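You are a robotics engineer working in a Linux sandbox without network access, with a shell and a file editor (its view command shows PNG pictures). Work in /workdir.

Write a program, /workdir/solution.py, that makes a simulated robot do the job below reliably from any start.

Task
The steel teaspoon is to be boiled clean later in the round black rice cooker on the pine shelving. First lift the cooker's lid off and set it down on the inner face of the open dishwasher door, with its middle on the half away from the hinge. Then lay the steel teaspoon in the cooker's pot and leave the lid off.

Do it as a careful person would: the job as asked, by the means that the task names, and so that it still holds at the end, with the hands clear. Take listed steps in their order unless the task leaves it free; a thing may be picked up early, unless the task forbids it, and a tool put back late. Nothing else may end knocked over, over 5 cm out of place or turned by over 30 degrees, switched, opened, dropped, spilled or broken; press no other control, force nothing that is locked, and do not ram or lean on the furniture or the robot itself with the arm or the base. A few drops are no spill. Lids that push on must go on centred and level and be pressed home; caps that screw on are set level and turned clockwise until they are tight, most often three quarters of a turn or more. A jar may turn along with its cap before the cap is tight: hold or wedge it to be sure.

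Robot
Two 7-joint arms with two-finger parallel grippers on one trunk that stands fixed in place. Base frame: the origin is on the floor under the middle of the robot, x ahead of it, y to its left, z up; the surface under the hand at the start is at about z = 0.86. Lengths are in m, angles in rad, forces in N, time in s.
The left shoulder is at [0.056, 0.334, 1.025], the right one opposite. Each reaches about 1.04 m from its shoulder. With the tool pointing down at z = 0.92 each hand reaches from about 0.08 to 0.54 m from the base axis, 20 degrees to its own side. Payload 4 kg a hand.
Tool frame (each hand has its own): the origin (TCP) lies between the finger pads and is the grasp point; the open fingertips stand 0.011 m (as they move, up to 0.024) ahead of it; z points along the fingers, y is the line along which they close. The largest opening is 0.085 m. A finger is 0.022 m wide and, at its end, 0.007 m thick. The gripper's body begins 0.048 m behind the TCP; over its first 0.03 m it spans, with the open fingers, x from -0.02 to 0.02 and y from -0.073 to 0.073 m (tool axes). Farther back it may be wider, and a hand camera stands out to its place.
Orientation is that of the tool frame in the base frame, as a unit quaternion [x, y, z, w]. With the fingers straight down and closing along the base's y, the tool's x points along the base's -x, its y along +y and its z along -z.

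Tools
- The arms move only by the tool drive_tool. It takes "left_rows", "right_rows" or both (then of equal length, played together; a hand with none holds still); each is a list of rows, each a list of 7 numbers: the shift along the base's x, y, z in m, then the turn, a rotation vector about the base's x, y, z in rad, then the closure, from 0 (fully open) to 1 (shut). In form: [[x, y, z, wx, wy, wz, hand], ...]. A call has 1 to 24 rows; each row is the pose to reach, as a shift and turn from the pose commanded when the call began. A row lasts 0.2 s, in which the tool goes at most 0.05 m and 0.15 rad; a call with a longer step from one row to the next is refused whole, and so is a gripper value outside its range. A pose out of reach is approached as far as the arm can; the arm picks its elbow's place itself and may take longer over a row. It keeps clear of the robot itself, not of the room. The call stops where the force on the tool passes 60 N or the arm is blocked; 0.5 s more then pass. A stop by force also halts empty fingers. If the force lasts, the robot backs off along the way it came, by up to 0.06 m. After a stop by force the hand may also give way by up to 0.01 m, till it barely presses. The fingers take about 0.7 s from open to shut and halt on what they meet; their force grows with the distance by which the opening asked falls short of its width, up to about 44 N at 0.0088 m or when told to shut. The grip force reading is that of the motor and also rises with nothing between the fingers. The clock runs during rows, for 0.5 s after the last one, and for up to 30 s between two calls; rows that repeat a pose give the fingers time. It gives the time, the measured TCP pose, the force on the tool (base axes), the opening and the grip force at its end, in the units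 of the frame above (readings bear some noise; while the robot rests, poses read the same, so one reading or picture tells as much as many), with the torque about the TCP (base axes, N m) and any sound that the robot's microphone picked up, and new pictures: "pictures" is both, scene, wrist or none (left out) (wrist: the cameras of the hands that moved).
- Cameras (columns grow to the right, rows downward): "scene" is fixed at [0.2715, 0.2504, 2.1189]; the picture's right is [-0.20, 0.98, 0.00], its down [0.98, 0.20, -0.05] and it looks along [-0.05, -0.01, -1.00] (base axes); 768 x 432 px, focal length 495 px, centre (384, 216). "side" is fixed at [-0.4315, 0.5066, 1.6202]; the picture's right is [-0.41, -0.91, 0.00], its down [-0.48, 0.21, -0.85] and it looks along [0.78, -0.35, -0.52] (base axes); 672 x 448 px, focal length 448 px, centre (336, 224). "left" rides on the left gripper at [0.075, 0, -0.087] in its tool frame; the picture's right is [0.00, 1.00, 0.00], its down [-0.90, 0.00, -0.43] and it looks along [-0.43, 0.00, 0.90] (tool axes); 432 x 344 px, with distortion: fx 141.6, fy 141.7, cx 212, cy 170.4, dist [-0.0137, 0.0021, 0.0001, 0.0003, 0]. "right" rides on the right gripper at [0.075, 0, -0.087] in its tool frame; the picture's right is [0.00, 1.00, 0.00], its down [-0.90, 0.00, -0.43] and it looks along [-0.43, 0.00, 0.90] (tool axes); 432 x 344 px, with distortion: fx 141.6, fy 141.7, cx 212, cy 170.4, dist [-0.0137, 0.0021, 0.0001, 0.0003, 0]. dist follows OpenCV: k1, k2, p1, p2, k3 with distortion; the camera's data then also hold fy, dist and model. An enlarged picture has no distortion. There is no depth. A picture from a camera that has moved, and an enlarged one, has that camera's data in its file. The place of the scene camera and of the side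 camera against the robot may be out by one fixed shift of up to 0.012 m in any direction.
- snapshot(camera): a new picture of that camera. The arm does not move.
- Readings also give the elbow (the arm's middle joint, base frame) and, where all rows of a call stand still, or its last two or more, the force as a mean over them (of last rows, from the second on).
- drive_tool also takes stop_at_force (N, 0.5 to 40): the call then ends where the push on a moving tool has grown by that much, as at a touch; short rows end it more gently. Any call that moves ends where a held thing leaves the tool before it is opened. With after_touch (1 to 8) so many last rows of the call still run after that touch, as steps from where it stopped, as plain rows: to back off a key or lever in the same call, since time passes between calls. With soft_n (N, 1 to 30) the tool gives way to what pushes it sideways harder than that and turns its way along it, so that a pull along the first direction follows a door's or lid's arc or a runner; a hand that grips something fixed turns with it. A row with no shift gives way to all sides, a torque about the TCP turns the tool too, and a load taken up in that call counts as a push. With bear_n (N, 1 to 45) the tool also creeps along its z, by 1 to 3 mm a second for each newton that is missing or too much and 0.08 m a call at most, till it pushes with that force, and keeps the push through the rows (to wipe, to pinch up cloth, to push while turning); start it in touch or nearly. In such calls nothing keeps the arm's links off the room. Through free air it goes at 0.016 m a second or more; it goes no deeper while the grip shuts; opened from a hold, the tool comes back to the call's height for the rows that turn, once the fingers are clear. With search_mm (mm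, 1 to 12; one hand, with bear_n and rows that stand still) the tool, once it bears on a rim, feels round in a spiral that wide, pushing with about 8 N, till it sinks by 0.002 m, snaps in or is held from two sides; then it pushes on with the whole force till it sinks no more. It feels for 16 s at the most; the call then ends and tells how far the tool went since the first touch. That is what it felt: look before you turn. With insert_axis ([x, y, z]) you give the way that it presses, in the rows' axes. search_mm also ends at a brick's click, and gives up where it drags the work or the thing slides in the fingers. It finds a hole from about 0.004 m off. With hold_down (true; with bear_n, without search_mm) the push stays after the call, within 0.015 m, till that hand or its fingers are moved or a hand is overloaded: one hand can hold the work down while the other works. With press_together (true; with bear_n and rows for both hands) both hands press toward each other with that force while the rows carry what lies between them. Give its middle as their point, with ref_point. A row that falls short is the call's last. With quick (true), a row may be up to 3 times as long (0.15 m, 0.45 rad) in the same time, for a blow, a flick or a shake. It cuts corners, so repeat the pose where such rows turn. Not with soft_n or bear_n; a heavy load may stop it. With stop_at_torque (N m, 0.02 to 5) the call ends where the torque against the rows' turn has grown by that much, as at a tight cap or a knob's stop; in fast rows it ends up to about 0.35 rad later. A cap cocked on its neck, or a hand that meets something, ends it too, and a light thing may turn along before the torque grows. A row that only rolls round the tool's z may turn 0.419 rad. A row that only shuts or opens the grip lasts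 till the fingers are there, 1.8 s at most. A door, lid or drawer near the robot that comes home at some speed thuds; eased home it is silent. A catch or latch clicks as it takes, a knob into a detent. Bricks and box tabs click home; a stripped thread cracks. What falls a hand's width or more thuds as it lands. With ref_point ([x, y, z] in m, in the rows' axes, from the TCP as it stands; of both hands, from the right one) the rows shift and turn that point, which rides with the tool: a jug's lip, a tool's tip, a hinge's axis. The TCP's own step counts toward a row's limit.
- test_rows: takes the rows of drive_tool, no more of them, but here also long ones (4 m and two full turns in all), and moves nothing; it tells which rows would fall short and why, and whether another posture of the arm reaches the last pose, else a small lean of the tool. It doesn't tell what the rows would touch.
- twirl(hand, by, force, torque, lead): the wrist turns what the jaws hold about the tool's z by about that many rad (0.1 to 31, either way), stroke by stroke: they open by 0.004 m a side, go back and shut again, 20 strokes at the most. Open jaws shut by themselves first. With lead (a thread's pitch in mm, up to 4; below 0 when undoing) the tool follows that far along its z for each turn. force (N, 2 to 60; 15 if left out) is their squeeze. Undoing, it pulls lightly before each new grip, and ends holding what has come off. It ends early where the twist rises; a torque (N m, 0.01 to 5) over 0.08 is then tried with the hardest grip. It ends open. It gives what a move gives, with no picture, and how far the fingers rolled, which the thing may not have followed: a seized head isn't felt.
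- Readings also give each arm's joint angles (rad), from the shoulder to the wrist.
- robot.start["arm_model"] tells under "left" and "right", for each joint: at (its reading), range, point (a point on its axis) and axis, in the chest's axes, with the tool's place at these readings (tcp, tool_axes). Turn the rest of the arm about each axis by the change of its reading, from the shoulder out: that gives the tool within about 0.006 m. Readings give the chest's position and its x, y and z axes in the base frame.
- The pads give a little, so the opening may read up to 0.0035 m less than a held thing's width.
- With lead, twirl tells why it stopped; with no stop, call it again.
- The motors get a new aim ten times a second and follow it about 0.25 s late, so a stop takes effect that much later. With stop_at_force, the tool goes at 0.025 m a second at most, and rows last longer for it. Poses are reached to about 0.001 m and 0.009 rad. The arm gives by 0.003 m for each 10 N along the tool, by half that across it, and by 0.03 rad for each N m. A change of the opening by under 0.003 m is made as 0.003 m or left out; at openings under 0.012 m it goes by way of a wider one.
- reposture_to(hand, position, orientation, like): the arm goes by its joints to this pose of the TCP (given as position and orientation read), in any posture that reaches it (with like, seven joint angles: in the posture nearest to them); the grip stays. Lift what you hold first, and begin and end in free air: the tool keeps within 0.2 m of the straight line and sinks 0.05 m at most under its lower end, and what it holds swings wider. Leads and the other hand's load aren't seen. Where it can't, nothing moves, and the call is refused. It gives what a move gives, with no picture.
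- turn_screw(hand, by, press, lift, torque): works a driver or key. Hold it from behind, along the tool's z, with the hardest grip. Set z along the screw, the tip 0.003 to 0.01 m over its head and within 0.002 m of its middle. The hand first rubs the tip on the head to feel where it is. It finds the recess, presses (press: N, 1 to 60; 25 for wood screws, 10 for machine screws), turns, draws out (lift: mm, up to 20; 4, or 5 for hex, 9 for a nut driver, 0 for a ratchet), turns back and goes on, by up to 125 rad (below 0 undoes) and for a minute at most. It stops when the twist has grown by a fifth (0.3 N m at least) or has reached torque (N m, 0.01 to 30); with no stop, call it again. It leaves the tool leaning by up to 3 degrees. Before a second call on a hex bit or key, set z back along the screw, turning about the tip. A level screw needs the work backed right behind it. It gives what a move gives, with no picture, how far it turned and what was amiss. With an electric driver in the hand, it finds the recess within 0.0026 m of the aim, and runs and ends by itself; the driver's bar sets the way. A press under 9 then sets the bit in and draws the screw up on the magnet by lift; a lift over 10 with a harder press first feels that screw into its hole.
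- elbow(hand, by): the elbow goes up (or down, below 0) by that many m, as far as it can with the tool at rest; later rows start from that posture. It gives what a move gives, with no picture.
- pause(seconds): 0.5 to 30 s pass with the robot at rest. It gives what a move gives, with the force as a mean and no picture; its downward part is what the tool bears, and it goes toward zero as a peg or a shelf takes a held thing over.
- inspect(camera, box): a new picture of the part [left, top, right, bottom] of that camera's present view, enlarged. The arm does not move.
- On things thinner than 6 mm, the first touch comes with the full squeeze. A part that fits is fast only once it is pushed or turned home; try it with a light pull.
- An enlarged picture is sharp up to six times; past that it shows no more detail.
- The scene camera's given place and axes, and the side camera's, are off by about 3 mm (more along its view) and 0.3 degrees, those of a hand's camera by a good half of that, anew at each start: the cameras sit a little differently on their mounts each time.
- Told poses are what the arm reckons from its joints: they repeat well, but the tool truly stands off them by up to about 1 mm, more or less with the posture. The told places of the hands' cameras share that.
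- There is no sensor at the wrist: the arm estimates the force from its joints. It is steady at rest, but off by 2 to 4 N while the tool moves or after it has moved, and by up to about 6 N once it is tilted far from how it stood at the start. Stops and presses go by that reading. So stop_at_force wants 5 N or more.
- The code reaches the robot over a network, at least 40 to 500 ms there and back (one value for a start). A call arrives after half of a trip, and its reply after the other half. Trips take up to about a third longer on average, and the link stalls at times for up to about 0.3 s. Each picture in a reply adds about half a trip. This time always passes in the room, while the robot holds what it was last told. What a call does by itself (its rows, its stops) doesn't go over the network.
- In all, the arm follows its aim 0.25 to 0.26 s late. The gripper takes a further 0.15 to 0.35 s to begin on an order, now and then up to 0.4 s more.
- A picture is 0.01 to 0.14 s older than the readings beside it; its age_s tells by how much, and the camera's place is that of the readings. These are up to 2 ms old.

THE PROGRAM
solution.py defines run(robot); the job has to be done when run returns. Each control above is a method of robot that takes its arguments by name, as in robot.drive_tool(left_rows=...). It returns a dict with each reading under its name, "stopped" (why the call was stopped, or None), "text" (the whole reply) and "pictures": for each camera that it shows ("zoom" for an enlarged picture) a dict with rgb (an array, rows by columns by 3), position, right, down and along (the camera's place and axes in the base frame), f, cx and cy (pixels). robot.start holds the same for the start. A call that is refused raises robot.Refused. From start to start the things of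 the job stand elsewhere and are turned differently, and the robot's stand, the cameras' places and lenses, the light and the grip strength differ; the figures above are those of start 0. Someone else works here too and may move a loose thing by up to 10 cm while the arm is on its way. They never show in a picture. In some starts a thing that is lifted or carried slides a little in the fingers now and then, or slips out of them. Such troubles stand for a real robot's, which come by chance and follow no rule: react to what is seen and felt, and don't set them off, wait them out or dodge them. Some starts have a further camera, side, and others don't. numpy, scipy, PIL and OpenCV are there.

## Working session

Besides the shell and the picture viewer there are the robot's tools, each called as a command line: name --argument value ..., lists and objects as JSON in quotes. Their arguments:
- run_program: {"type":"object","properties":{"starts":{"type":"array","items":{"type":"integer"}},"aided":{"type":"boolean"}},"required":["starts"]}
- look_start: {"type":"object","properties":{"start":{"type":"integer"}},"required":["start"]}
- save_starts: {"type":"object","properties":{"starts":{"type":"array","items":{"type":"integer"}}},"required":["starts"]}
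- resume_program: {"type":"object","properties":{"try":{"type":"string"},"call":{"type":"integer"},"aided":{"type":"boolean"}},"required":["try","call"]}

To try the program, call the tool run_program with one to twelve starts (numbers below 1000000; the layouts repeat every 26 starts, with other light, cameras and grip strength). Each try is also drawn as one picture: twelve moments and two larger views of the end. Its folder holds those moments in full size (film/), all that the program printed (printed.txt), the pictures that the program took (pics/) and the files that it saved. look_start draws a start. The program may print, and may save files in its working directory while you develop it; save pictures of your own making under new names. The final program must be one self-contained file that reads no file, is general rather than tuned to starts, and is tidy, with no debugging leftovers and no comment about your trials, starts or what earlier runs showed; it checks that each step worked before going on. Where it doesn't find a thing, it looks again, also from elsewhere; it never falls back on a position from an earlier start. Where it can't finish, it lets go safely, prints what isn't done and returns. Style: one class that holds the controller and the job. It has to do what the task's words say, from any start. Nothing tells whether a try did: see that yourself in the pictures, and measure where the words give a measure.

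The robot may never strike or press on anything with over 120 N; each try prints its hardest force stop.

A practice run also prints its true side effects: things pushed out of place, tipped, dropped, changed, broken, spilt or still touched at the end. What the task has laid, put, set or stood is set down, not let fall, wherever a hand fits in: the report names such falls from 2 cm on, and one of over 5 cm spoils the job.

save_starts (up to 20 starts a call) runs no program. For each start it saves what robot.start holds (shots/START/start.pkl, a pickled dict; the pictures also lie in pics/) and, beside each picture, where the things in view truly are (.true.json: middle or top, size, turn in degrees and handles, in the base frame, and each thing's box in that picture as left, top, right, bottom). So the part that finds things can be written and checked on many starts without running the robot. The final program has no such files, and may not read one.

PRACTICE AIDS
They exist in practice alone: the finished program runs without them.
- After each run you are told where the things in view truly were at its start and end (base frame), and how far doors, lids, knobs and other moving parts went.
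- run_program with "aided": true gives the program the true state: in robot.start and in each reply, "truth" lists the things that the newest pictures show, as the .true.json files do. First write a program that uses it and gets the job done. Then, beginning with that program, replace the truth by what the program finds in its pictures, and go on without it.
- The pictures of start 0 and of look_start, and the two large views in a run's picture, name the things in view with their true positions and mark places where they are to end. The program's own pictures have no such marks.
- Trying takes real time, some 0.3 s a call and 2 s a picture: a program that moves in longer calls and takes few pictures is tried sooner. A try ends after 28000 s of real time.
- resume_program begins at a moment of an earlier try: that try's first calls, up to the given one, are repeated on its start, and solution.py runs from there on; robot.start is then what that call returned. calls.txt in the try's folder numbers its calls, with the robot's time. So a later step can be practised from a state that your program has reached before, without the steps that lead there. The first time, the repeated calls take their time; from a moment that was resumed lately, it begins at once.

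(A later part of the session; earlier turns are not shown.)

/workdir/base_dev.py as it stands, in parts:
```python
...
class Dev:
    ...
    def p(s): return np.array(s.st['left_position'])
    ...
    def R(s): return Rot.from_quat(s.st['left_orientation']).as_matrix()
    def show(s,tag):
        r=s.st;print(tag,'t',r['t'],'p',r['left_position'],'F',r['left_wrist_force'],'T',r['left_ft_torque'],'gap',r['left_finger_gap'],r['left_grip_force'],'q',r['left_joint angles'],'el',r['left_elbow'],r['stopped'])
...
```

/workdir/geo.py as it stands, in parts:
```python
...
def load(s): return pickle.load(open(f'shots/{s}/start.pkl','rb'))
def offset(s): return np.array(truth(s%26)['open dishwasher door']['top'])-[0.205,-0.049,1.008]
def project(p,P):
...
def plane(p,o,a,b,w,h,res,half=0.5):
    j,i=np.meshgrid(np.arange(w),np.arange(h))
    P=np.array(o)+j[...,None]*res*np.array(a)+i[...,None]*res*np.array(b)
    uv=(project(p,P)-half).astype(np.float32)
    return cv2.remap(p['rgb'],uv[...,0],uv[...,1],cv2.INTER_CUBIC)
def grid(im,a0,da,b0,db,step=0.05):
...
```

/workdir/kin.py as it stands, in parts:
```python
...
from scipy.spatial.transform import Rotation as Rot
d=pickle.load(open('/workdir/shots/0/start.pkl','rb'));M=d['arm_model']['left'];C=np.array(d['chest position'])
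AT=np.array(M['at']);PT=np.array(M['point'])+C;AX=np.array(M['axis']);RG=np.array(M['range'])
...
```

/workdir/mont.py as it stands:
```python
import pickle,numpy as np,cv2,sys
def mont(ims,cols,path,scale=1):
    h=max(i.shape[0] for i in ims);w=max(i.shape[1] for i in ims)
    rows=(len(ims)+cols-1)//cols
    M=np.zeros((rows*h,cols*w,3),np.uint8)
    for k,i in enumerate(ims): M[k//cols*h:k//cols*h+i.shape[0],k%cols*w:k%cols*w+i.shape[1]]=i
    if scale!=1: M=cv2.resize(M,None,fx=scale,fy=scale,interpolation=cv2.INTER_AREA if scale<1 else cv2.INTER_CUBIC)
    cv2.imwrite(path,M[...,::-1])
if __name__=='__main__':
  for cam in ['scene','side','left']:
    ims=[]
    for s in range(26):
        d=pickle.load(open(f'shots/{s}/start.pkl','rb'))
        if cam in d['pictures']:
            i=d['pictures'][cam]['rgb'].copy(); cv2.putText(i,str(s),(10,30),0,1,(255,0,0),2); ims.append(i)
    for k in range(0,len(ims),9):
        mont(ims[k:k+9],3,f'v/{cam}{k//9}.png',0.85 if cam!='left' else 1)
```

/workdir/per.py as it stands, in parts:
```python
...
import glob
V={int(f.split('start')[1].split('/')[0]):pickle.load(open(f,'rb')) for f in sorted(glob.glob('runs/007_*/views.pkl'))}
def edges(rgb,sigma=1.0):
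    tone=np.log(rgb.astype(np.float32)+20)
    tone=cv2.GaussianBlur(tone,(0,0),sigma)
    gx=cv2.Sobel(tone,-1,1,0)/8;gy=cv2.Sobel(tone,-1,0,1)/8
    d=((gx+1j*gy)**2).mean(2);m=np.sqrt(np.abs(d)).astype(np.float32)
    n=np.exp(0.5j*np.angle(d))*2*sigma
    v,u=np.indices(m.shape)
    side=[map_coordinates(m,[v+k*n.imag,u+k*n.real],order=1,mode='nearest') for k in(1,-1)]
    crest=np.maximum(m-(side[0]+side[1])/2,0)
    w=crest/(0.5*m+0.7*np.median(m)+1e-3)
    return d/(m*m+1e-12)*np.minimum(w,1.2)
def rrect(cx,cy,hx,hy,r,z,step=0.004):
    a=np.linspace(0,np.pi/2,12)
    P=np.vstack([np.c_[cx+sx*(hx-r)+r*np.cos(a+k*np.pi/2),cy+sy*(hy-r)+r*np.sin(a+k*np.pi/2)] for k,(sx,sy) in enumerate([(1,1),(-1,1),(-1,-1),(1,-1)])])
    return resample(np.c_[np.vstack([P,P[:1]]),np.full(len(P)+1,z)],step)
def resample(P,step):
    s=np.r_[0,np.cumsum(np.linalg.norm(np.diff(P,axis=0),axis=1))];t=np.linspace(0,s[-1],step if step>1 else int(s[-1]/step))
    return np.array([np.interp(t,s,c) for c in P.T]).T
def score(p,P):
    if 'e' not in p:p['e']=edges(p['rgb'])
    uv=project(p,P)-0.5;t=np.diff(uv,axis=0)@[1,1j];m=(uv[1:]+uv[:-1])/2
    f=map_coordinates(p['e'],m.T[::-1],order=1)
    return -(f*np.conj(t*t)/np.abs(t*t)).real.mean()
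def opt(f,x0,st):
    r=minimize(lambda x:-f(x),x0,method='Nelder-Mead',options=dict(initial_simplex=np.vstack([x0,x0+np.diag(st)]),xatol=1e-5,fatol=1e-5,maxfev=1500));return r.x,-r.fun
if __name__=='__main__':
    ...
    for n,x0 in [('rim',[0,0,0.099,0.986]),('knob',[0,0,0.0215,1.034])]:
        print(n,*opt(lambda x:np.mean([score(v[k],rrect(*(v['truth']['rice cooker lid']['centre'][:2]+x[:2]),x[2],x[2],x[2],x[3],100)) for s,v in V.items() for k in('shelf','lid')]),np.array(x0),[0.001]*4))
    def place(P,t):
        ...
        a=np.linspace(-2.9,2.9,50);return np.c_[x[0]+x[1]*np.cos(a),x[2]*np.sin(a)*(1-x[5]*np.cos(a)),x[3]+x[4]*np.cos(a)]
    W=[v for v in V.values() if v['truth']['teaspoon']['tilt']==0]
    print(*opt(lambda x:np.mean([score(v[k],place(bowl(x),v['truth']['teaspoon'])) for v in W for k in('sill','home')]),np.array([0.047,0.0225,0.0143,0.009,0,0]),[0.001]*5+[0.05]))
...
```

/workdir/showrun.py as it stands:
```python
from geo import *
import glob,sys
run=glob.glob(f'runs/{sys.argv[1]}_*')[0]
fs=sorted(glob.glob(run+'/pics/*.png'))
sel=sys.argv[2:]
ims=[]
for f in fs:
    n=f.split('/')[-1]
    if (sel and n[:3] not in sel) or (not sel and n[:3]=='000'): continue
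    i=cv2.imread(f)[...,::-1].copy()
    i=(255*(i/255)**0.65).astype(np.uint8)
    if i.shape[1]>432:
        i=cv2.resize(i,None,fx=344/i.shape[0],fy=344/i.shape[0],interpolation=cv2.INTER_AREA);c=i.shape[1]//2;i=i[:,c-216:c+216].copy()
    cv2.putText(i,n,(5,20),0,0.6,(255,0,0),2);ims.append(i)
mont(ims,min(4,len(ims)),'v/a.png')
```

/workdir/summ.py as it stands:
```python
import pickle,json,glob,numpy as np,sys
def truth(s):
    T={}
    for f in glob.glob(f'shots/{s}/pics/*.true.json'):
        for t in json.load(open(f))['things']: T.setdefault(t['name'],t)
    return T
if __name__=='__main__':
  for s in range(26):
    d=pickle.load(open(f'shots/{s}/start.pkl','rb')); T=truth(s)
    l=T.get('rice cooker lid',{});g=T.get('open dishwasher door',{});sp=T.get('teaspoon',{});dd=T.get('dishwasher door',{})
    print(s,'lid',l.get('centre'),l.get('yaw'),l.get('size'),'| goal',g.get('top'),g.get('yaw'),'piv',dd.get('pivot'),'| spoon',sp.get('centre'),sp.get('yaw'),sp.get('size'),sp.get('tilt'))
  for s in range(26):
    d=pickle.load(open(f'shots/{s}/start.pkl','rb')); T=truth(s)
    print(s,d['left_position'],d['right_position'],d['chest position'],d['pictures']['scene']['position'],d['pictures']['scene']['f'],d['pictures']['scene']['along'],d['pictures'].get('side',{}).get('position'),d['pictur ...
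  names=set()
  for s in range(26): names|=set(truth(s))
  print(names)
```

View /workdir/v/a.png

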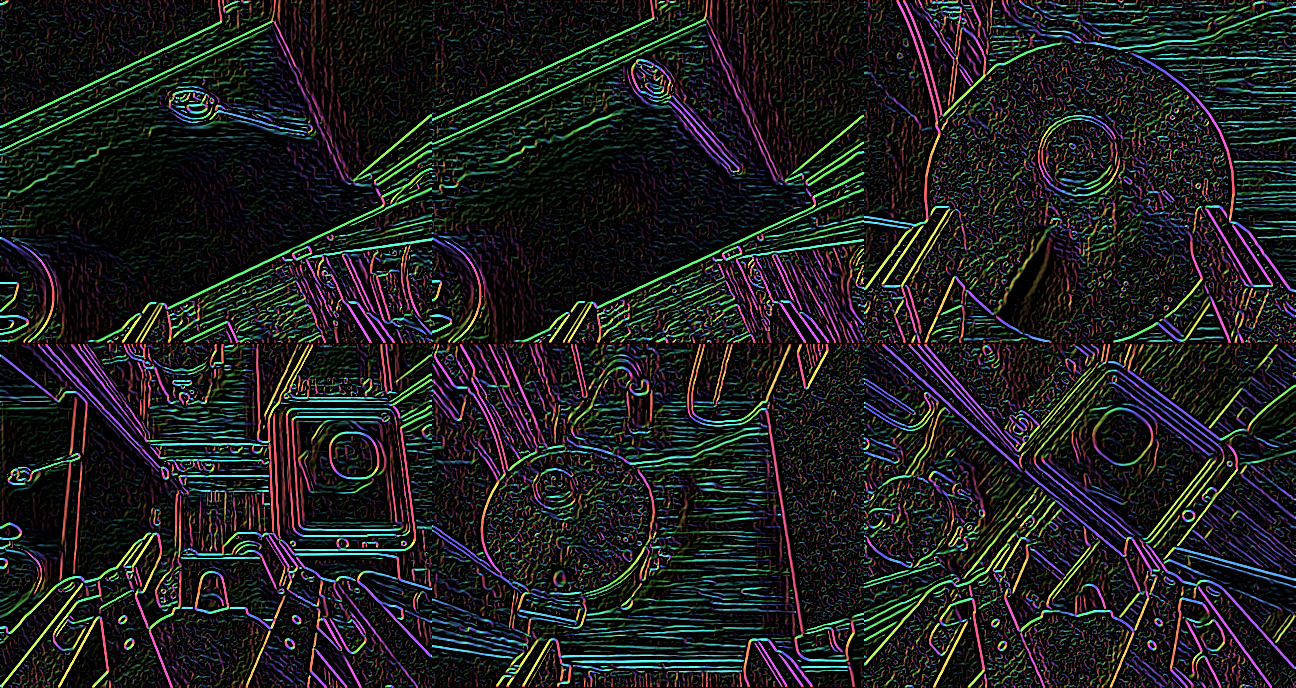

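```bash
cd /workdir; sed -i 's|w=crest/(0.5\*m+0.7\*np.median(m)+1e-3)|w=crest/(0.15*m+0.4*cv2.dilate(m,np.ones((9,9)))+0.7*np.median(m)+1e-3)|' per.py; cat > fit2.py <<'E'
from per import *
np.set_printoptions(precision=4,suppress=True,linewidth=150)
def scores(p,P,sh):
    if 'e' not in p:p['e']=edges(p['rgb'])
    uv=project(p,P[None]+sh[:,None])-0.5;t=np.diff(uv,axis=1)@[1,1j];m=(uv[:,1:]+uv[:,:-1])/2
    f=map_coordinates(p['e'],[m[...,1],m[...,0]],order=1)
    return -(f*np.conj(t*t)/np.abs(t*t)).real.mean(1)
g=np.arange(-0.008,0.0081,0.0005);SH=np.array([[a,b,0] for a in g for b in g])
def shift(p,parts):
    s=sum(scores(p,P,SH) for P in parts)/len(parts);return SH[s.argmax()],s.max()
for s,v in V.items():
  for k in('shelf','lid'):
    c=np.array(v['truth']['rice cooker lid']['centre'][:2]);out=[]
    for r,z in[(0.098,0.986),(0.021,1.034)]:
        b=max([(shift(v[k],[rrect(*c,q,q,q,z,60)])[::-1],q) for q in r+np.array([-0.002,-0.001,0,0.001,0.002])],key=lambda t:t[0][0])
        out+=opt(lambda x:score(v[k],rrect(*(c+x[:2]),x[2],x[2],x[2],z,100)),np.r_[b[0][1][:2],b[1]],[0.0005]*3)
    print(s,k,*[np.round(o,4) for o in out])
def door(x,o):
    P=rrect(*x,step=120);P[:,2]-=0.0175*(P[:,0]-0.281);return P+o
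X=[np.array(x) for x in[[0.281,-0.048,0.19,0.165,0.035,1.006],[0.287,-0.048,0.16,0.14,0.025,1.014],[0.285,-0.048,0.145,0.121,0.012,1.008],[0.327,-0.081,0.06,0.06,0.048,1.005],[0.109,-0.033,0.0115,0.0115,0.011,1.008]]]
for it in range(2):
    D=[(v[k],offset(s)+shift(v[k],[door(x,offset(s)) for x in X])[0],offset(s)) for s,v in V.items() for k in('home','door')]
    for i in range(5):
        X[i],sc=opt(lambda x:np.mean([score(p,door(x,o)) for p,o,_ in D]),X[i],[0.001]*6)
        if it:print(X[i],sc)
print(np.array([(o-t)[:2]*1000 for _,o,t in D]).reshape(-1,4))
def place(P,t):
    return P@Rotation.from_euler('z',t['yaw'],degrees=True).as_matrix().T+[*t['centre'][:2],1.078]
def bowl(x):
    a=np.linspace(-2.9,2.9,50);return np.c_[x[0]+x[1]*np.cos(a),x[2]*np.sin(a)*(1-x[5]*np.cos(a)),x[3]+x[4]*np.cos(a)]
def hand(x,sg):
    return resample(np.c_[[-0.066,-0.04,-0.015,0.005,0.022],sg*(np.array([0.0043,0.0039,0.003,0.0024,0.002])+x[5]),x[:5]],40)
W=[v for v in V.values() if v['truth']['teaspoon']['tilt']==0]
B=np.array([0.047,0.0225,0.0143,0.009,0,0.05]);H=np.array([0.002,0.004,0.009,0.012,0.011,0])
for it in range(2):
    D=[(v[k],v['truth']['teaspoon'],shift(v[k],[place(P,v['truth']['teaspoon']) for P in(bowl(B),bowl(B),hand(H,1),hand(H,-1))])[0]) for v in W for k in('sill','home')]
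    B,sb=opt(lambda x:np.mean([score(p,place(bowl(x),t)+o) for p,t,o in D[::2]]),B,[0.0005]*5+[0.05])
    H,sh=opt(lambda x:np.mean([score(p,place(hand(x,sg),t)+o) for p,t,o in D for sg in(1,-1)]),H,[0.002]*5+[0.0003])
print(B,sb,H,sh)
E
python3 fit2.py
```

```text
28 shelf [0.0025 0.0018 0.0991] 0.3229 [ 0.0076 -0.0007  0.0216] 0.4176
28 lid [0.0082 0.0006 0.0983] 0.2143 [ 0.0012 -0.004   0.022 ] 0.5753
30 shelf [-0.0035  0.0011  0.1017] 0.5024 [-0.0025  0.0003  0.0198] 0.4244
30 lid [-0.      0.0008  0.1002] 0.2834 [-0.0019 -0.0002  0.0201] 0.3749
33 shelf [-0.0027  0.0006  0.1022] 0.5524 [-0.0013  0.0007  0.0198] 0.4505
33 lid [-0.0032 -0.0015  0.1005] 0.2762 [-0.0024  0.0006  0.0219] 0.6642
44 shelf [-0.0032 -0.0037  0.1013] 0.4742 [-0.0024 -0.0015  0.0208] 0.3598
44 lid [ 0.0022 -0.0033  0.0997] 0.3173 [-0.0014 -0.0028  0.0217] 0.5866
45 shelf [0.0012 0.0018 0.1025] 0.4242 [0.002  0.0001 0.0199] 0.4697
45 lid [-0.001  -0.0002  0.1006] 0.2888 [0.0008 0.0012 0.022 ] 0.4389
47 shelf [ 0.0011 -0.0017  0.1014] 0.6608 [ 0.0021 -0.0014  0.0213] 0.4417
47 lid [ 0.0051 -0.002   0.0992] 0.3956 [-0.0003 -0.0013  0.021 ] 0.5284
49 shelf [ 0.002  -0.0059  0.0967] 0.3641 [0.0057 0.0005 0.0183] 0.5499
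49 lid [ 0.0043 -0.0026  0.1009] 0.2864 [ 0.0004 -0.0003  0.0221] 0.5926
50 shelf [0.0024 0.0018 0.1007] 0.3734 [-0.001  -0.      0.0203] 0.3342
50 lid [ 0.0082 -0.0024  0.0995] 0.2052 [0.0024 0.001  0.0218] 0.5407
[ 0.2808 -0.044   0.1908  0.166   0.0355  1.0083] 0.36694566684121077
[ 0.2868 -0.0484  0.1603  0.1404  0.0224  1.0152] 0.41085413231329226
[ 0.2849 -0.0451  0.1461  0.1197  0.0131  1.0105] 0.5347062746014957
[ 0.3278 -0.0819  0.0608  0.0611  0.0492  1.006 ] 0.7306437029407928
[ 0.1138 -0.0286  0.0113  0.0111  0.0106  1.0156] 0.43203800295810973
[[ 0.5 -7.5 -3.5 -6. ]
 [-1.5  1.  -2.   1.5]
 [-2.5 -1.5 -2.   0.5]
 [-2.5 -0.5 -4.   0. ]
 [-0.5  1.   1.5 -0.5]
 [ 2.   2.   1.  -1. ]
 [ 1.   2.   0.5 -1. ]
 [ 3.5 -2.   1.5 -2. ]]
[0.0467 0.0225 0.0143 0.0092 0.0008 0.06  ] 0.4999239156597843 [0.0016 0.0039 0.0072 0.0109 0.0117 0.0001] 0.3665421742634088
```

```bash
cd /workdir; cat > fit3.py <<'E'
from per import *
exec(open('fit2.py').read().split("for s,v in V.items():")[0])
def toolcam(p):
    a=np.radians(25.6)
    return dict(p,position=np.array([0.075,0,-0.087]),right=np.array([0,1.,0]),down=np.array([-np.cos(a),0,-np.sin(a)]),along=np.array([-np.sin(a),0,np.cos(a)]))
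if __name__=='__main__':
  d=load(0);R=Rotation.from_quat(d['left_orientation']).as_matrix();p=d['pictures']['left'];print(R.T@(p['position']-d['left_position']),R.T@p['along'],R.T@p['right'])
  ims=[];r=0.00025
  for s in (28,33,45,50):
    i=plane(toolcam(V[s]['door']),[0.011,-0.08,0.025],[0,1,0],[0,0,-1],640,340,r);i=(255*(i/255)**0.65).astype(np.uint8)
    ims.append(grid(i,-0.08,r,0.025,-r,0.01))
  mont(ims,2,'v/a.png')
E
python3 fit3.py
```

```text
[ 0.0749 -0.0008 -0.0872] [-0.4299  0.0013  0.9029] [ 0.0002  1.     -0.0013]
```

View /workdir/v/a.png

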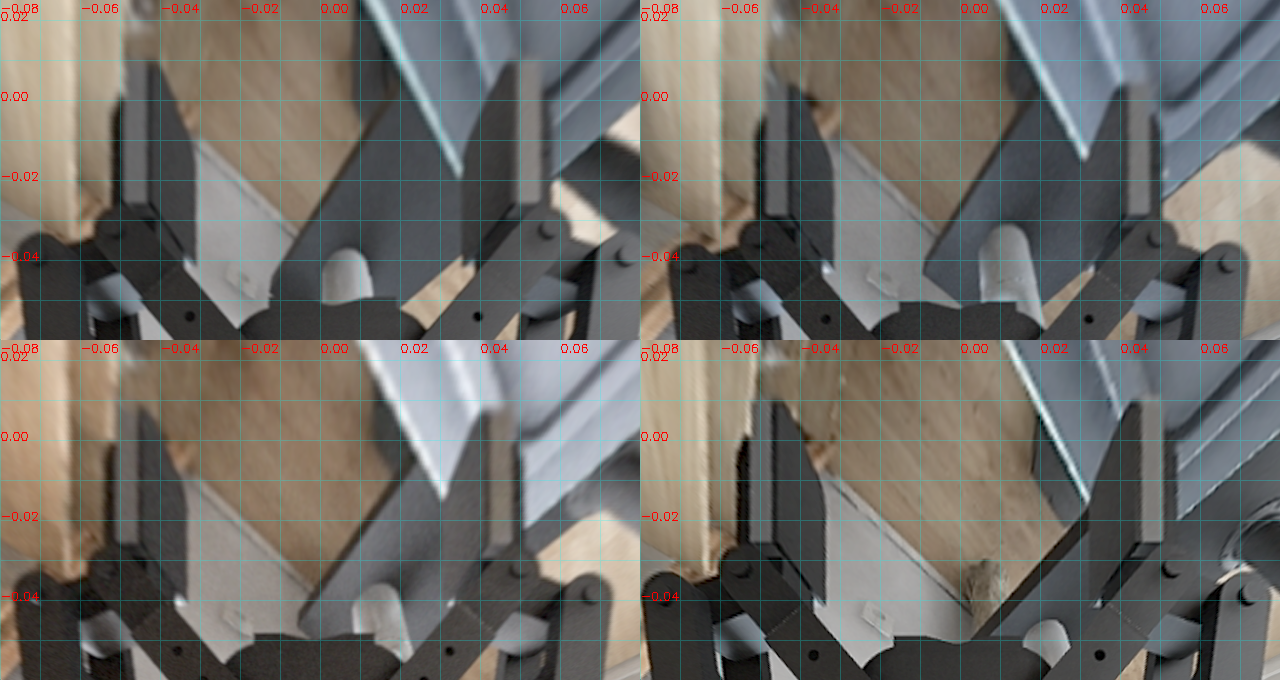

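```bash
cd /workdir; cat > main.py <<'E'
"""Set the rice cooker's lid on the open dishwasher door, then lay the teaspoon in the pot.

The left arm does the job and finds things by matching their outlines in its hand camera.
A tool pose is [x, y, z, lean_x, lean_y, heading]: the fingers point down with the camera
toward the heading, and are then leant by the rotation vector (lean_x, lean_y, 0).
A thing's place has the same six numbers.
"""
import itertools

import cv2
import numpy as np
from scipy.ndimage import map_coordinates, maximum_filter
from scipy.optimize import minimize
from scipy.spatial.transform import Rotation

# The kitchen's fittings, measured from the floor under the middle of the open door:
# x runs toward the hinge and the shelving, y toward the window.
SHELF_Z, DOOR_Z, SILL_Z = 0.860, 1.007, 1.078
FITTINGS = np.array([
    [[0.160, -0.250, 1.396], [0.700, 0.610, 2.000]],     # upper board with its jars
    [[0.164, -0.250, 0.000], [0.700, 0.610, SHELF_Z]],   # the cooker's board
    [[0.160, 0.557, 0.000], [0.240, 0.610, 2.000]],      # upright of the shelving
    [[0.190, -0.170, 0.860], [0.650, 0.171, 1.355]],     # dishwasher
    [[-0.192, -0.168, 0.950], [0.200, 0.168, 1.016]],    # its door
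    [[0.122, 0.655, 0.000], [0.700, 1.200, 2.000]],      # wall beside the window
    [[-1.000, 0.625, 0.000], [0.144, 1.200, SILL_Z]],    # sill
    [[-1.000, 0.809, 1.095], [0.122, 1.200, 2.000]],     # window
    [[0.057, 0.792, 1.245], [0.079, 0.810, 1.335]],      # its hinge
    [[-0.410, 0.600, 1.078], [-0.125, 0.800, 1.400]],    # potted plant
])
DOOR_RANGE = [[0.05, -0.35], [0.70, 0.30]]               # where the door is sought (base frame)
SHELF_AREA = [[0.18, 0.19], [0.58, 0.58]]
DOOR_AREA = [[-0.18, -0.16], [0.18, 0.16]]
SILL_AREA = [[-0.16, 0.60], [0.12, 0.82]]
LID_SPOT = [-0.052, 0.008]                               # on the far half, clear of the latch

# The things of the job. Heights on the lid count from its foot.
SEAT_Z, KNOB_HEIGHT, KNOB_WIDTH, LID_RADIUS = 0.978, 0.055, 0.043, 0.099
POT_DEPTHS, POT_RADII = [0.915, 0.935, 0.985], [0.055, 0.072, 0.083]
SPOON_AXIS = np.array([[-0.069, 0, 0.002], [-0.03, 0, 0.005], [0.01, 0, 0.011],
                       [0.047, 0, 0.001], [0.069, 0, 0.009]])

# The hand: how far the nearly shut fingertips stand ahead of the TCP, and the openings used.
TIP, FULL_GAP, LID_GAP, SPOON_GAP = 0.024, 0.085, 0.070, 0.028
ATTEMPTS = 6


class LidAndSpoon:
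    def __init__(self, robot):
        self.robot = robot
        self.reading = robot.start
        self.arm = robot.start["arm_model"]["left"]
        self.lens = robot.start["pictures"]["left"]
        self.gap = FULL_GAP
        self.heading = 0.0
        self.room = None
        self.pot = None
        self.camera_shift = np.zeros(3)
        self.undone = ["the lid is not on the dishwasher door", "the teaspoon is not in the pot"]

    # ---------------------------------------------------------------- geometry

    @staticmethod
    def turn_of(place):
        return (Rotation.from_rotvec([place[3], place[4], 0])
                * Rotation.from_rotvec([0, 0, place[5]])).as_matrix()

    @staticmethod
    def place_of(position, turn, near):
        """The six numbers for a position and turn, with the heading within half a turn of near."""
        axis = np.cross([0, 0, 1], turn[:, 2])
        lean = axis / max(np.linalg.norm(axis), 1e-9) * np.arccos(np.clip(turn[2, 2], -1, 1))
        flat = Rotation.from_rotvec(-lean).apply(turn[:, 0])
        heading = near + np.angle((flat[0] + 1j * flat[1]) * np.exp(-1j * near))
        return np.r_[position, lean[:2], heading]

    @staticmethod
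    def attitude(heading, pitch, roll=0):
        """A turn from degrees; a pitch above 0 swings the fingertips toward the heading."""
        return Rotation.from_euler("ZYX", [heading, -pitch, roll], degrees=True).as_matrix()

    def placed(self, place, points):
        return np.asarray(points) @ self.turn_of(place).T + place[:3]

    def tool_axes(self, pose):
        return self.turn_of(pose) * [1, -1, -1]

    def pose_at(self, position, heading, pitch, roll=0):
        return self.place_of(position, self.attitude(heading, pitch, roll), np.radians(heading))

    def room_pose(self, x, y, z, heading, pitch):
        return self.pose_at(self.placed(self.room, [x, y, z]), heading + np.degrees(self.room[5]), pitch)

    def in_room(self, points):
        return (points - self.room[:3]) @ self.turn_of(self.room)

    def backed(self, pose, back=0.0, up=0.0):
        """The pose drawn back along the fingers and raised."""
        return pose + np.r_[self.turn_of(pose)[:, 2] * back + [0, 0, up], 0, 0, 0]

    def bearing(self, position):
        """The direction from the shoulder to a position, in degrees."""
        shoulder = self.arm["point"][0]
        return np.degrees(np.arctan2(position[1] - shoulder[1], position[0] - shoulder[0]))

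    @property
    def pose(self):
        axes = Rotation.from_quat(self.reading["left_orientation"]).as_matrix()
        return self.place_of(self.reading["left_position"], axes * [1, -1, -1], self.heading)

    # ---------------------------------------------------------------- outlines

    @staticmethod
    def line(corners, count):
        """Evenly spaced points along a polyline."""
        corners = np.asarray(corners, float)
        run = np.r_[0, np.cumsum(np.linalg.norm(np.diff(corners, axis=0), axis=1))]
        return np.array([np.interp(np.linspace(0, run[-1], count), run, c) for c in corners.T]).T

    def ring(self, radius, z, middle=(0, 0), half=None, count=61):
        """A circle or, with half sizes, a rectangle with corners of that radius."""
        inset = np.zeros(2) if half is None else np.array(half) - radius
        angles = (np.arange(97) + 0.5) * np.pi / 48
        spokes = np.c_[np.cos(angles), np.sin(angles)]
        return self.line(np.c_[middle + inset * np.sign(spokes) + radius * spokes, np.full(97, z)], count)

    def door_outline(self):
        rings = [self.ring(0.036, 1.008, (0.000, 0.004), (0.191, 0.166), 121),    # edge
                 self.ring(0.022, 1.015, (0.006, 0.000), (0.160, 0.140), 121),    # seal, outside
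                 self.ring(0.013, 1.010, (0.004, 0.003), (0.146, 0.120), 121),    # seal, inside
                 self.ring(0.049, 1.006, (0.047, -0.033), (0.061, 0.061))]        # light panel
        return [ring - np.outer(ring[:, 0], [0, 0, 0.0175]) for ring in rings]

    def lid_outline(self):
        return [self.ring(0.0985, 0.015, count=91), self.ring(0.0213, KNOB_HEIGHT, count=41)]

    def pot_outline(self):
        return [self.ring(0.098, 0.984, count=91), self.ring(0.084, 0.984, count=91)]

    def spoon_outline(self):
        angles = np.linspace(-2.9, 2.9, 25)
        bowl = np.c_[0.0467 + 0.0225 * np.cos(angles),
                     0.0143 * np.sin(angles) * (1 - 0.06 * np.cos(angles)), np.full(25, 0.009)]
        side = np.array([[0.022, 0.0020, 0.0115], [0.005, 0.0024, 0.011], [-0.015, 0.0030, 0.008],
                         [-0.040, 0.0039, 0.004], [-0.065, 0.0043, 0.002], [-0.069, 0.0015, 0.002]])
        return [bowl, self.line(np.vstack([side, side[::-1] * [1, -1, 1]]), 48)]

    def pad_outline(self):
        """The edges of the fully open finger pads, in the tool's axes."""
        inner, outer, tip, root = FULL_GAP / 2, FULL_GAP / 2 + 0.0065, 0.0105, -0.0265
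        corners = np.array([[-0.011, inner, -0.01], [-0.011, inner, tip], [0.011, inner, tip],
                            [0.011, outer, tip], [0.011, outer, root], [0.011, inner, root],
                            [0.011, inner, tip]])
        return [self.line(corners * [1, side, 1], 70) for side in (1, -1)]

    # ---------------------------------------------------------------- seeing

    @staticmethod
    def project(view, points):
        """Column and row of base-frame points in a picture."""
        rays = points - view["position"]
        depth = np.maximum(rays @ view["along"], 0.01)
        x, y = rays @ view["right"] / depth, rays @ view["down"] / depth
        k1, k2, p1, p2, k3 = view.get("dist", np.zeros(5))
        r2 = x * x + y * y
        gain = 1 + r2 * (k1 + r2 * (k2 + r2 * k3))
        u = x * gain + 2 * p1 * x * y + p2 * (r2 + 2 * x * x)
        v = y * gain + 2 * p2 * x * y + p1 * (r2 + 2 * y * y)
        return view["cx"] - 0.5 + view["f"] * u, view["cy"] - 0.5 + view.get("fy", view["f"]) * v

    @staticmethod
    def edges(rgb):
        """Edges as complex numbers: crispness as size, twice the gradient's direction as angle."""
        tone = cv2.GaussianBlur(np.log(rgb.astype(np.float32) + 20), (0, 0), 1.0)
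        doubled = ((cv2.Sobel(tone, -1, 1, 0) + 1j * cv2.Sobel(tone, -1, 0, 1)) ** 2).mean(2) / 64
        slope = np.sqrt(np.abs(doubled)).astype(np.float32)
        across = 2 * np.exp(0.5j * np.angle(doubled))
        rows, columns = np.indices(slope.shape)
        flanks = sum(map_coordinates(slope, [rows + k * across.imag, columns + k * across.real],
                                     order=1, mode="nearest") for k in (1, -1)) / 2
        level = 0.15 * slope + 0.4 * maximum_filter(slope, 9) + 0.7 * np.median(slope) + 0.001
        return doubled / (slope ** 2 + 1e-12) * np.clip((slope - flanks) / level, 0, 1.2)

    def view_from(self, picture):
        axes = self.tool_axes(self.pose)
        return dict(picture, position=picture["position"] + axes @ self.camera_shift,
                    edges=self.edges(picture["rgb"]), tcp=self.pose[:3], axes=axes)

    def look(self, middle=None, radius=None):
        """A picture from the hand camera, enlarged around a level disc if one is given."""
        if middle is None:
            return self.view_from(self.robot.snapshot(camera="left")["pictures"]["left"])
        first = self.robot.start
        carry = Rotation.from_quat(first["left_orientation"]).as_matrix() @ self.tool_axes(self.pose).T
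        disc = (self.ring(radius, 0) + middle - self.pose[:3]) @ carry.T + first["left_position"]
        pixels = np.array(self.project(self.lens, disc))
        size = np.array(self.lens["rgb"].shape[1::-1])
        low = np.clip(pixels.min(1), 0, size - 60)
        high = np.clip(pixels.max(1), low + 60, size)
        reply = self.robot.inspect(camera="left", box=[int(v) for v in (*low, *high)])
        return self.view_from(reply["pictures"]["zoom"])

    def agreement(self, view, curve):
        """How well a curve runs along the picture's edges, from about 0 to 1."""
        u, v = self.project(view, curve)
        seen = map_coordinates(view["edges"], [(v[1:] + v[:-1]) / 2, (u[1:] + u[:-1]) / 2], order=1)
        return -(seen * np.exp(-2j * np.arctan2(np.diff(v), np.diff(u)))).real.mean()

    def match(self, views, outline, place):
        """The geometric mean of the agreements, so that every part of an outline has to show."""
        turn = self.turn_of(place)
        parts = [np.mean([self.agreement(view, curve @ turn.T + place[:3]) for view in views])
                 for curve in outline]
        return np.prod(np.maximum(parts, 0.01)) ** (1 / len(parts))

    @staticmethod
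    def climb(score, start, steps):
        """The nearest maximum of a score, varying the entries whose step is not zero."""
        basis = np.diag(steps)[np.flatnonzero(steps)]
        simplex = np.vstack([np.zeros(len(basis)), np.eye(len(basis))])
        best = minimize(lambda x: -score(start + x @ basis), simplex[0], method="Nelder-Mead",
                        options=dict(initial_simplex=simplex, xatol=0.03, fatol=0.001))
        return -best.fun, start + best.x @ basis

    def candidates(self, view, outline, z, corners, headings, cell):
        """The likeliest level places of an outline at height z, within the corners' bounds."""
        low, high = np.min(corners, 0)[:2], np.max(corners, 0)[:2]
        nx, ny = ((high - low) / cell).astype(int) + 1
        pad = int(np.linalg.norm(np.vstack(outline)[:, :2], axis=1).max() / cell) + 2
        x, y = np.meshgrid(low[0] + cell * np.arange(-pad, nx + pad), low[1] + cell * np.arange(-pad, ny + pad))
        scores = np.ones((len(headings), ny, nx), np.float32)
        for curve in outline:
            u, v = self.project(view, np.dstack([x, y, np.full_like(x, z + curve[:, 2].mean())]))
            plan = self.edges(cv2.remap(view["rgb"], np.float32(u), np.float32(v), cv2.INTER_LINEAR))
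            real, imag = (cv2.GaussianBlur(np.float32(part), (0, 0), 0.8) for part in (plan.real, plan.imag))
            for score, heading in zip(scores, headings):
                points = (curve[:, 0] + 1j * curve[:, 1]) * np.exp(1j * heading) / cell + pad * (1 + 1j)
                total = np.zeros((ny, nx), np.float32)
                for point, angle in zip((points[1:] + points[:-1]) / 2, 2 * np.angle(np.diff(points))):
                    i, j = round(point.imag), round(point.real)
                    total -= cv2.addWeighted(real[i:i + ny, j:j + nx], np.cos(angle),
                                             imag[i:i + ny, j:j + nx], np.sin(angle), 0)
                score *= np.maximum(total / len(points), 0.01)
        best = scores.max(0)
        rows, columns = np.nonzero(best == maximum_filter(best, 5))
        order = np.argsort(-best[rows, columns])[:6]
        return [np.array([low[0] + cell * j, low[1] + cell * i, z, 0, 0, headings[scores[:, i, j].argmax()]])
                for i, j in zip(rows[order], columns[order])]

    def locate(self, view, outline, z, corners, headings=(0.0,), cell=0.0015):
        """The match and place of an outline that lies level at height z."""
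        steps = [cell, cell, 0, 0, 0, 0.015 * (len(headings) > 1)]
        fits = [self.climb(lambda place: self.match([view], outline, place), start, steps)
                for start in self.candidates(view, outline, z, corners, headings, cell)]
        return max(fits, key=lambda fit: fit[0])

    def calibrate_camera(self, views):
        """Find how the camera sits on its mount from where it shows the finger pads."""
        pads = self.pad_outline()

        def score(shift):
            return np.mean([self.agreement(view, (pad - shift) @ view["axes"].T + view["tcp"])
                            for view in views for pad in pads])

        grid = np.array(list(itertools.product(np.arange(-3, 4) * 0.0015, repeat=3)))
        starts = sorted(grid, key=score)[-4:]
        fit, shift = max((self.climb(score, start, [0.0007] * 3) for start in starts), key=lambda f: f[0])
        if fit > 0.25:
            self.camera_shift = self.camera_shift + shift
            for view in views:
                view["position"] = view["position"] + view["axes"] @ shift
        return fit
E
cat > t1.py <<'E'
from geo import *
import glob,types,time,main
from scipy.spatial.transform import Rotation
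np.set_printoptions(precision=4,suppress=True,linewidth=170)
V={int(f.split('start')[1].split('/')[0]):pickle.load(open(f,'rb')) for f in sorted(glob.glob('runs/007_*/views.pkl'))}
def job(s=0):
    return main.LidAndSpoon(types.SimpleNamespace(start=load(s%26)))
d0=load(0);R0=Rotation.from_quat(d0['left_orientation']).as_matrix();p0=d0['pictures']['left']
a=np.radians(25.5);C0=np.array([[0,1,0],[-np.cos(a),0,-np.sin(a)],[-np.sin(a),0,np.cos(a)]]).T
def view(J,p):
    ax=np.array([p['right'],p['down'],p['along']]).T@C0.T
    return dict(p,position=p['position']+ax@J.camera_shift,edges=J.edges(p['rgb']),axes=ax,tcp=p['position']-ax@[0.075,0,-0.087])
if __name__=='__main__':
  W={}
  for s,v in V.items():
    J=job(s);t=time.time();vs=[view(J,v['home']),view(J,v['door'])]
    f=J.calibrate_camera(vs);print(s,'cal',round(f,2),J.camera_shift*1000,round(time.time()-t,1))
    W[s]={k:view(J,v[k]) for k in v if k!='truth'};W[s]['truth']=v['truth']
    D=offset(s)[:2]+[0.281,-0.049]
    for k in('home','door'):
        t=time.time();f,p=J.locate(W[s][k],J.door_outline(),0,main.DOOR_RANGE,np.radians(np.arange(-20,21,1.0)),0.003);print('   ',k,round(f,2),((p[:2]-D)*1000).round(1),np.degrees(p[5]).round(2),round(time.time()-t,1),end='')
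    T=v['truth']['teaspoon'];t=time.time();f,p=J.locate(W[s]['sill'],J.spoon_outline(),1.078,main.SILL_AREA+D,np.radians(np.arange(0,360,2.5)),0.0011);print('  spoon',round(f,2),((p[:2]-T['centre'][:2])*1000).round(1),((np.degrees(p[5])-T['yaw']+180)%360-180).round(2),round(time.time()-t,1))
  pickle.dump(W,open('W.pkl','wb'))
  for n,x0 in(('rim',[0.0985,0.993]),('rim',[0.1015,0.986]),('rim',[0.096,0.998]),('knob',[0.0213,1.034])):
    print(n,J.climb(lambda x:np.mean([J.agreement(w[k],J.ring(x[0],x[1],w['truth']['rice cooker lid']['centre'][:2])) for w in W.values() for k in('shelf','lid','home')]),np.array(x0),[0.001,0.002]))
E
python3 t1.py
```

```text
28 cal 0.4 [-4.5144 -2.414   2.706 ] 0.2
    home 0.36 [-2.3  0.1] -0.05 0.6    door 0.52 [-1.7 -0.5] -0.42 0.6  spoon 0.48 [-0.4 -2.4] -0.62 0.4
30 cal 0.39 [ 0.7447 -0.0634  0.6063] 0.2
    home 0.43 [-0.7  1.6] 0.21 0.6    door 0.57 [-1.6  1.8] 0.4 0.6  spoon 0.5 [-2.8 -1.5] 0.59 0.4
33 cal 0.39 [1.0763 1.0825 0.9219] 0.2
    home 0.49 [-1.  -1.7] -0.14 0.6    door 0.55 [-2.3 -0.7] 0.1 0.6  spoon 0.57 [-0.8 -0.7] 0.37 0.4
44 cal 0.38 [ 0.6741 -1.6076 -2.0011] 0.2
    home 0.4 [-2.7 -0.6] -0.08 0.6    door 0.54 [-3.4  0.8] 0.04 0.6  spoon 0.36 [-1.6 -0.5] -0.15 0.4
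45 cal 0.4 [-0.8004  1.8596 -0.1802] 0.2
    home 0.45 [-1.3  0.1] -0.45 0.6    door 0.51 [-0.4 -0.3] -0.46 0.6  spoon 0.37 [1.9 0. ] -0.7 0.4
47 cal 0.39 [-1.6861 -0.3608 -3.4344] 0.2
    home 0.46 [-0.9  0.3] 0.15 0.6    door 0.58 [-1.5  1. ] 0.18 0.6  spoon 0.31 [-4.3 -6.5] -5.52 0.4
49 cal 0.41 [-1.2402  0.1714 -1.1587] 0.2
    home 0.46 [-0.6  2.1] -0.43 0.6    door 0.63 [-0.9  0.3] -0.18 0.6  spoon 0.57 [-1.4  1.5] -0.93 0.4
50 cal 0.41 [-3.3917  0.8977  1.6396] 0.2
    home 0.71 [0.4 0.4] 0.08 0.6    door 0.59 [ 0.4 -0.2] -0.13 0.6  spoon 0.45 [0.2 1.8] 0.68 0.4
rim (np.float64(0.33830499542219855), array([0.1026, 0.9846]))
rim (np.float64(0.33827802123437767), array([0.1025, 0.9847]))
rim (np.float64(0.33827802123437767), array([0.1025, 0.9847]))
knob (np.float64(0.23088481450019419), array([0.0213, 1.0337]))
```

```bash
cd /workdir; python3 -c "
from t1 import *
W=pickle.load(open('W.pkl','rb'));J=job();ims=[];r=0.0006
for s,k in[(30,'lid'),(33,'lid'),(47,'lid'),(30,'shelf'),(33,'shelf'),(47,'shelf')]:
    c=np.array(W[s]['truth']['rice cooker lid']['centre']);c[2]=0.985
    i=plane(W[s][k],c+[0.12,0.12,0],[0,-1,0],[-1,0,0],400,400,r);i=(255*(i/255)**0.5).astype(np.uint8)
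    for a in np.arange(0,6.28,0.1): cv2.circle(i,(int(round(200+0.1/r*np.cos(a))),int(round(200+0.1/r*np.sin(a)))),1,(255,0,0),-1)
    ims.append(i)
mont(ims,3,'v/a.png')
for s,w in W.items():
  for k in('shelf','lid'):
    c=np.array(w['truth']['rice cooker lid']['centre'][:2])
    print(s,k,*[np.r_[max([J.climb(lambda x:J.agreement(w[k],J.ring(x[2],z,c+x[:2])),np.array([dx,0,r+dr]),[0.001]*3) for dx in(-0.003,0,0.003) for dr in(-0.0015,0,0.0015)],key=lambda f:f[0])] for r,z in((0.102,0.985),(0.0213,1.034))])
"
```

```text
28 shelf [ 0.469   0.002  -0.0004  0.1025] [ 0.5236  0.0043 -0.0004  0.0186]
28 lid [ 0.3339  0.0038 -0.0013  0.1009] [ 0.5812 -0.0019 -0.0015  0.0214]
30 shelf [ 0.5101 -0.0016  0.0012  0.1021] [ 0.4175 -0.0015  0.0004  0.0198]
30 lid [ 0.3417 -0.0022  0.0005  0.1026] [ 0.4581 -0.0028  0.0001  0.0218]
33 shelf [ 0.55   -0.0005 -0.0002  0.1025] [ 0.4513  0.0002 -0.0004  0.0198]
33 lid [ 0.3681 -0.     -0.0005  0.103 ] [ 0.664  -0.0009 -0.0004  0.0219]
44 shelf [ 0.4965 -0.0018 -0.0009  0.1024] [0.3726 0.0023 0.0011 0.0174]
44 lid [ 0.41   -0.001  -0.0018  0.103 ] [ 0.6043 -0.0016 -0.0011  0.0219]
45 shelf [ 0.4448  0.0011 -0.0001  0.103 ] [ 0.4675  0.0009 -0.0016  0.0198]
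45 lid [ 0.3152  0.0008 -0.0002  0.1028] [ 0.4803 -0.0008 -0.0004  0.0214]
47 shelf [ 0.6697 -0.0009 -0.0005  0.1023] [ 0.4451 -0.0003 -0.0004  0.0213]
47 lid [ 0.3874 -0.0013 -0.0017  0.1025] [ 0.548  -0.0025 -0.0009  0.0217]
49 shelf [0.517  0.0021 0.0011 0.1029] [0.548  0.0041 0.0002 0.0183]
49 lid [0.3974 0.     0.0001 0.1038] [ 0.5923 -0.0022 -0.0002  0.0213]
50 shelf [0.3897 0.0036 0.0013 0.1042] [0.621  0.0067 0.0008 0.0195]
50 lid [ 0.3452  0.0019 -0.0001  0.1036] [ 0.5378 -0.0002  0.0001  0.0214]
```

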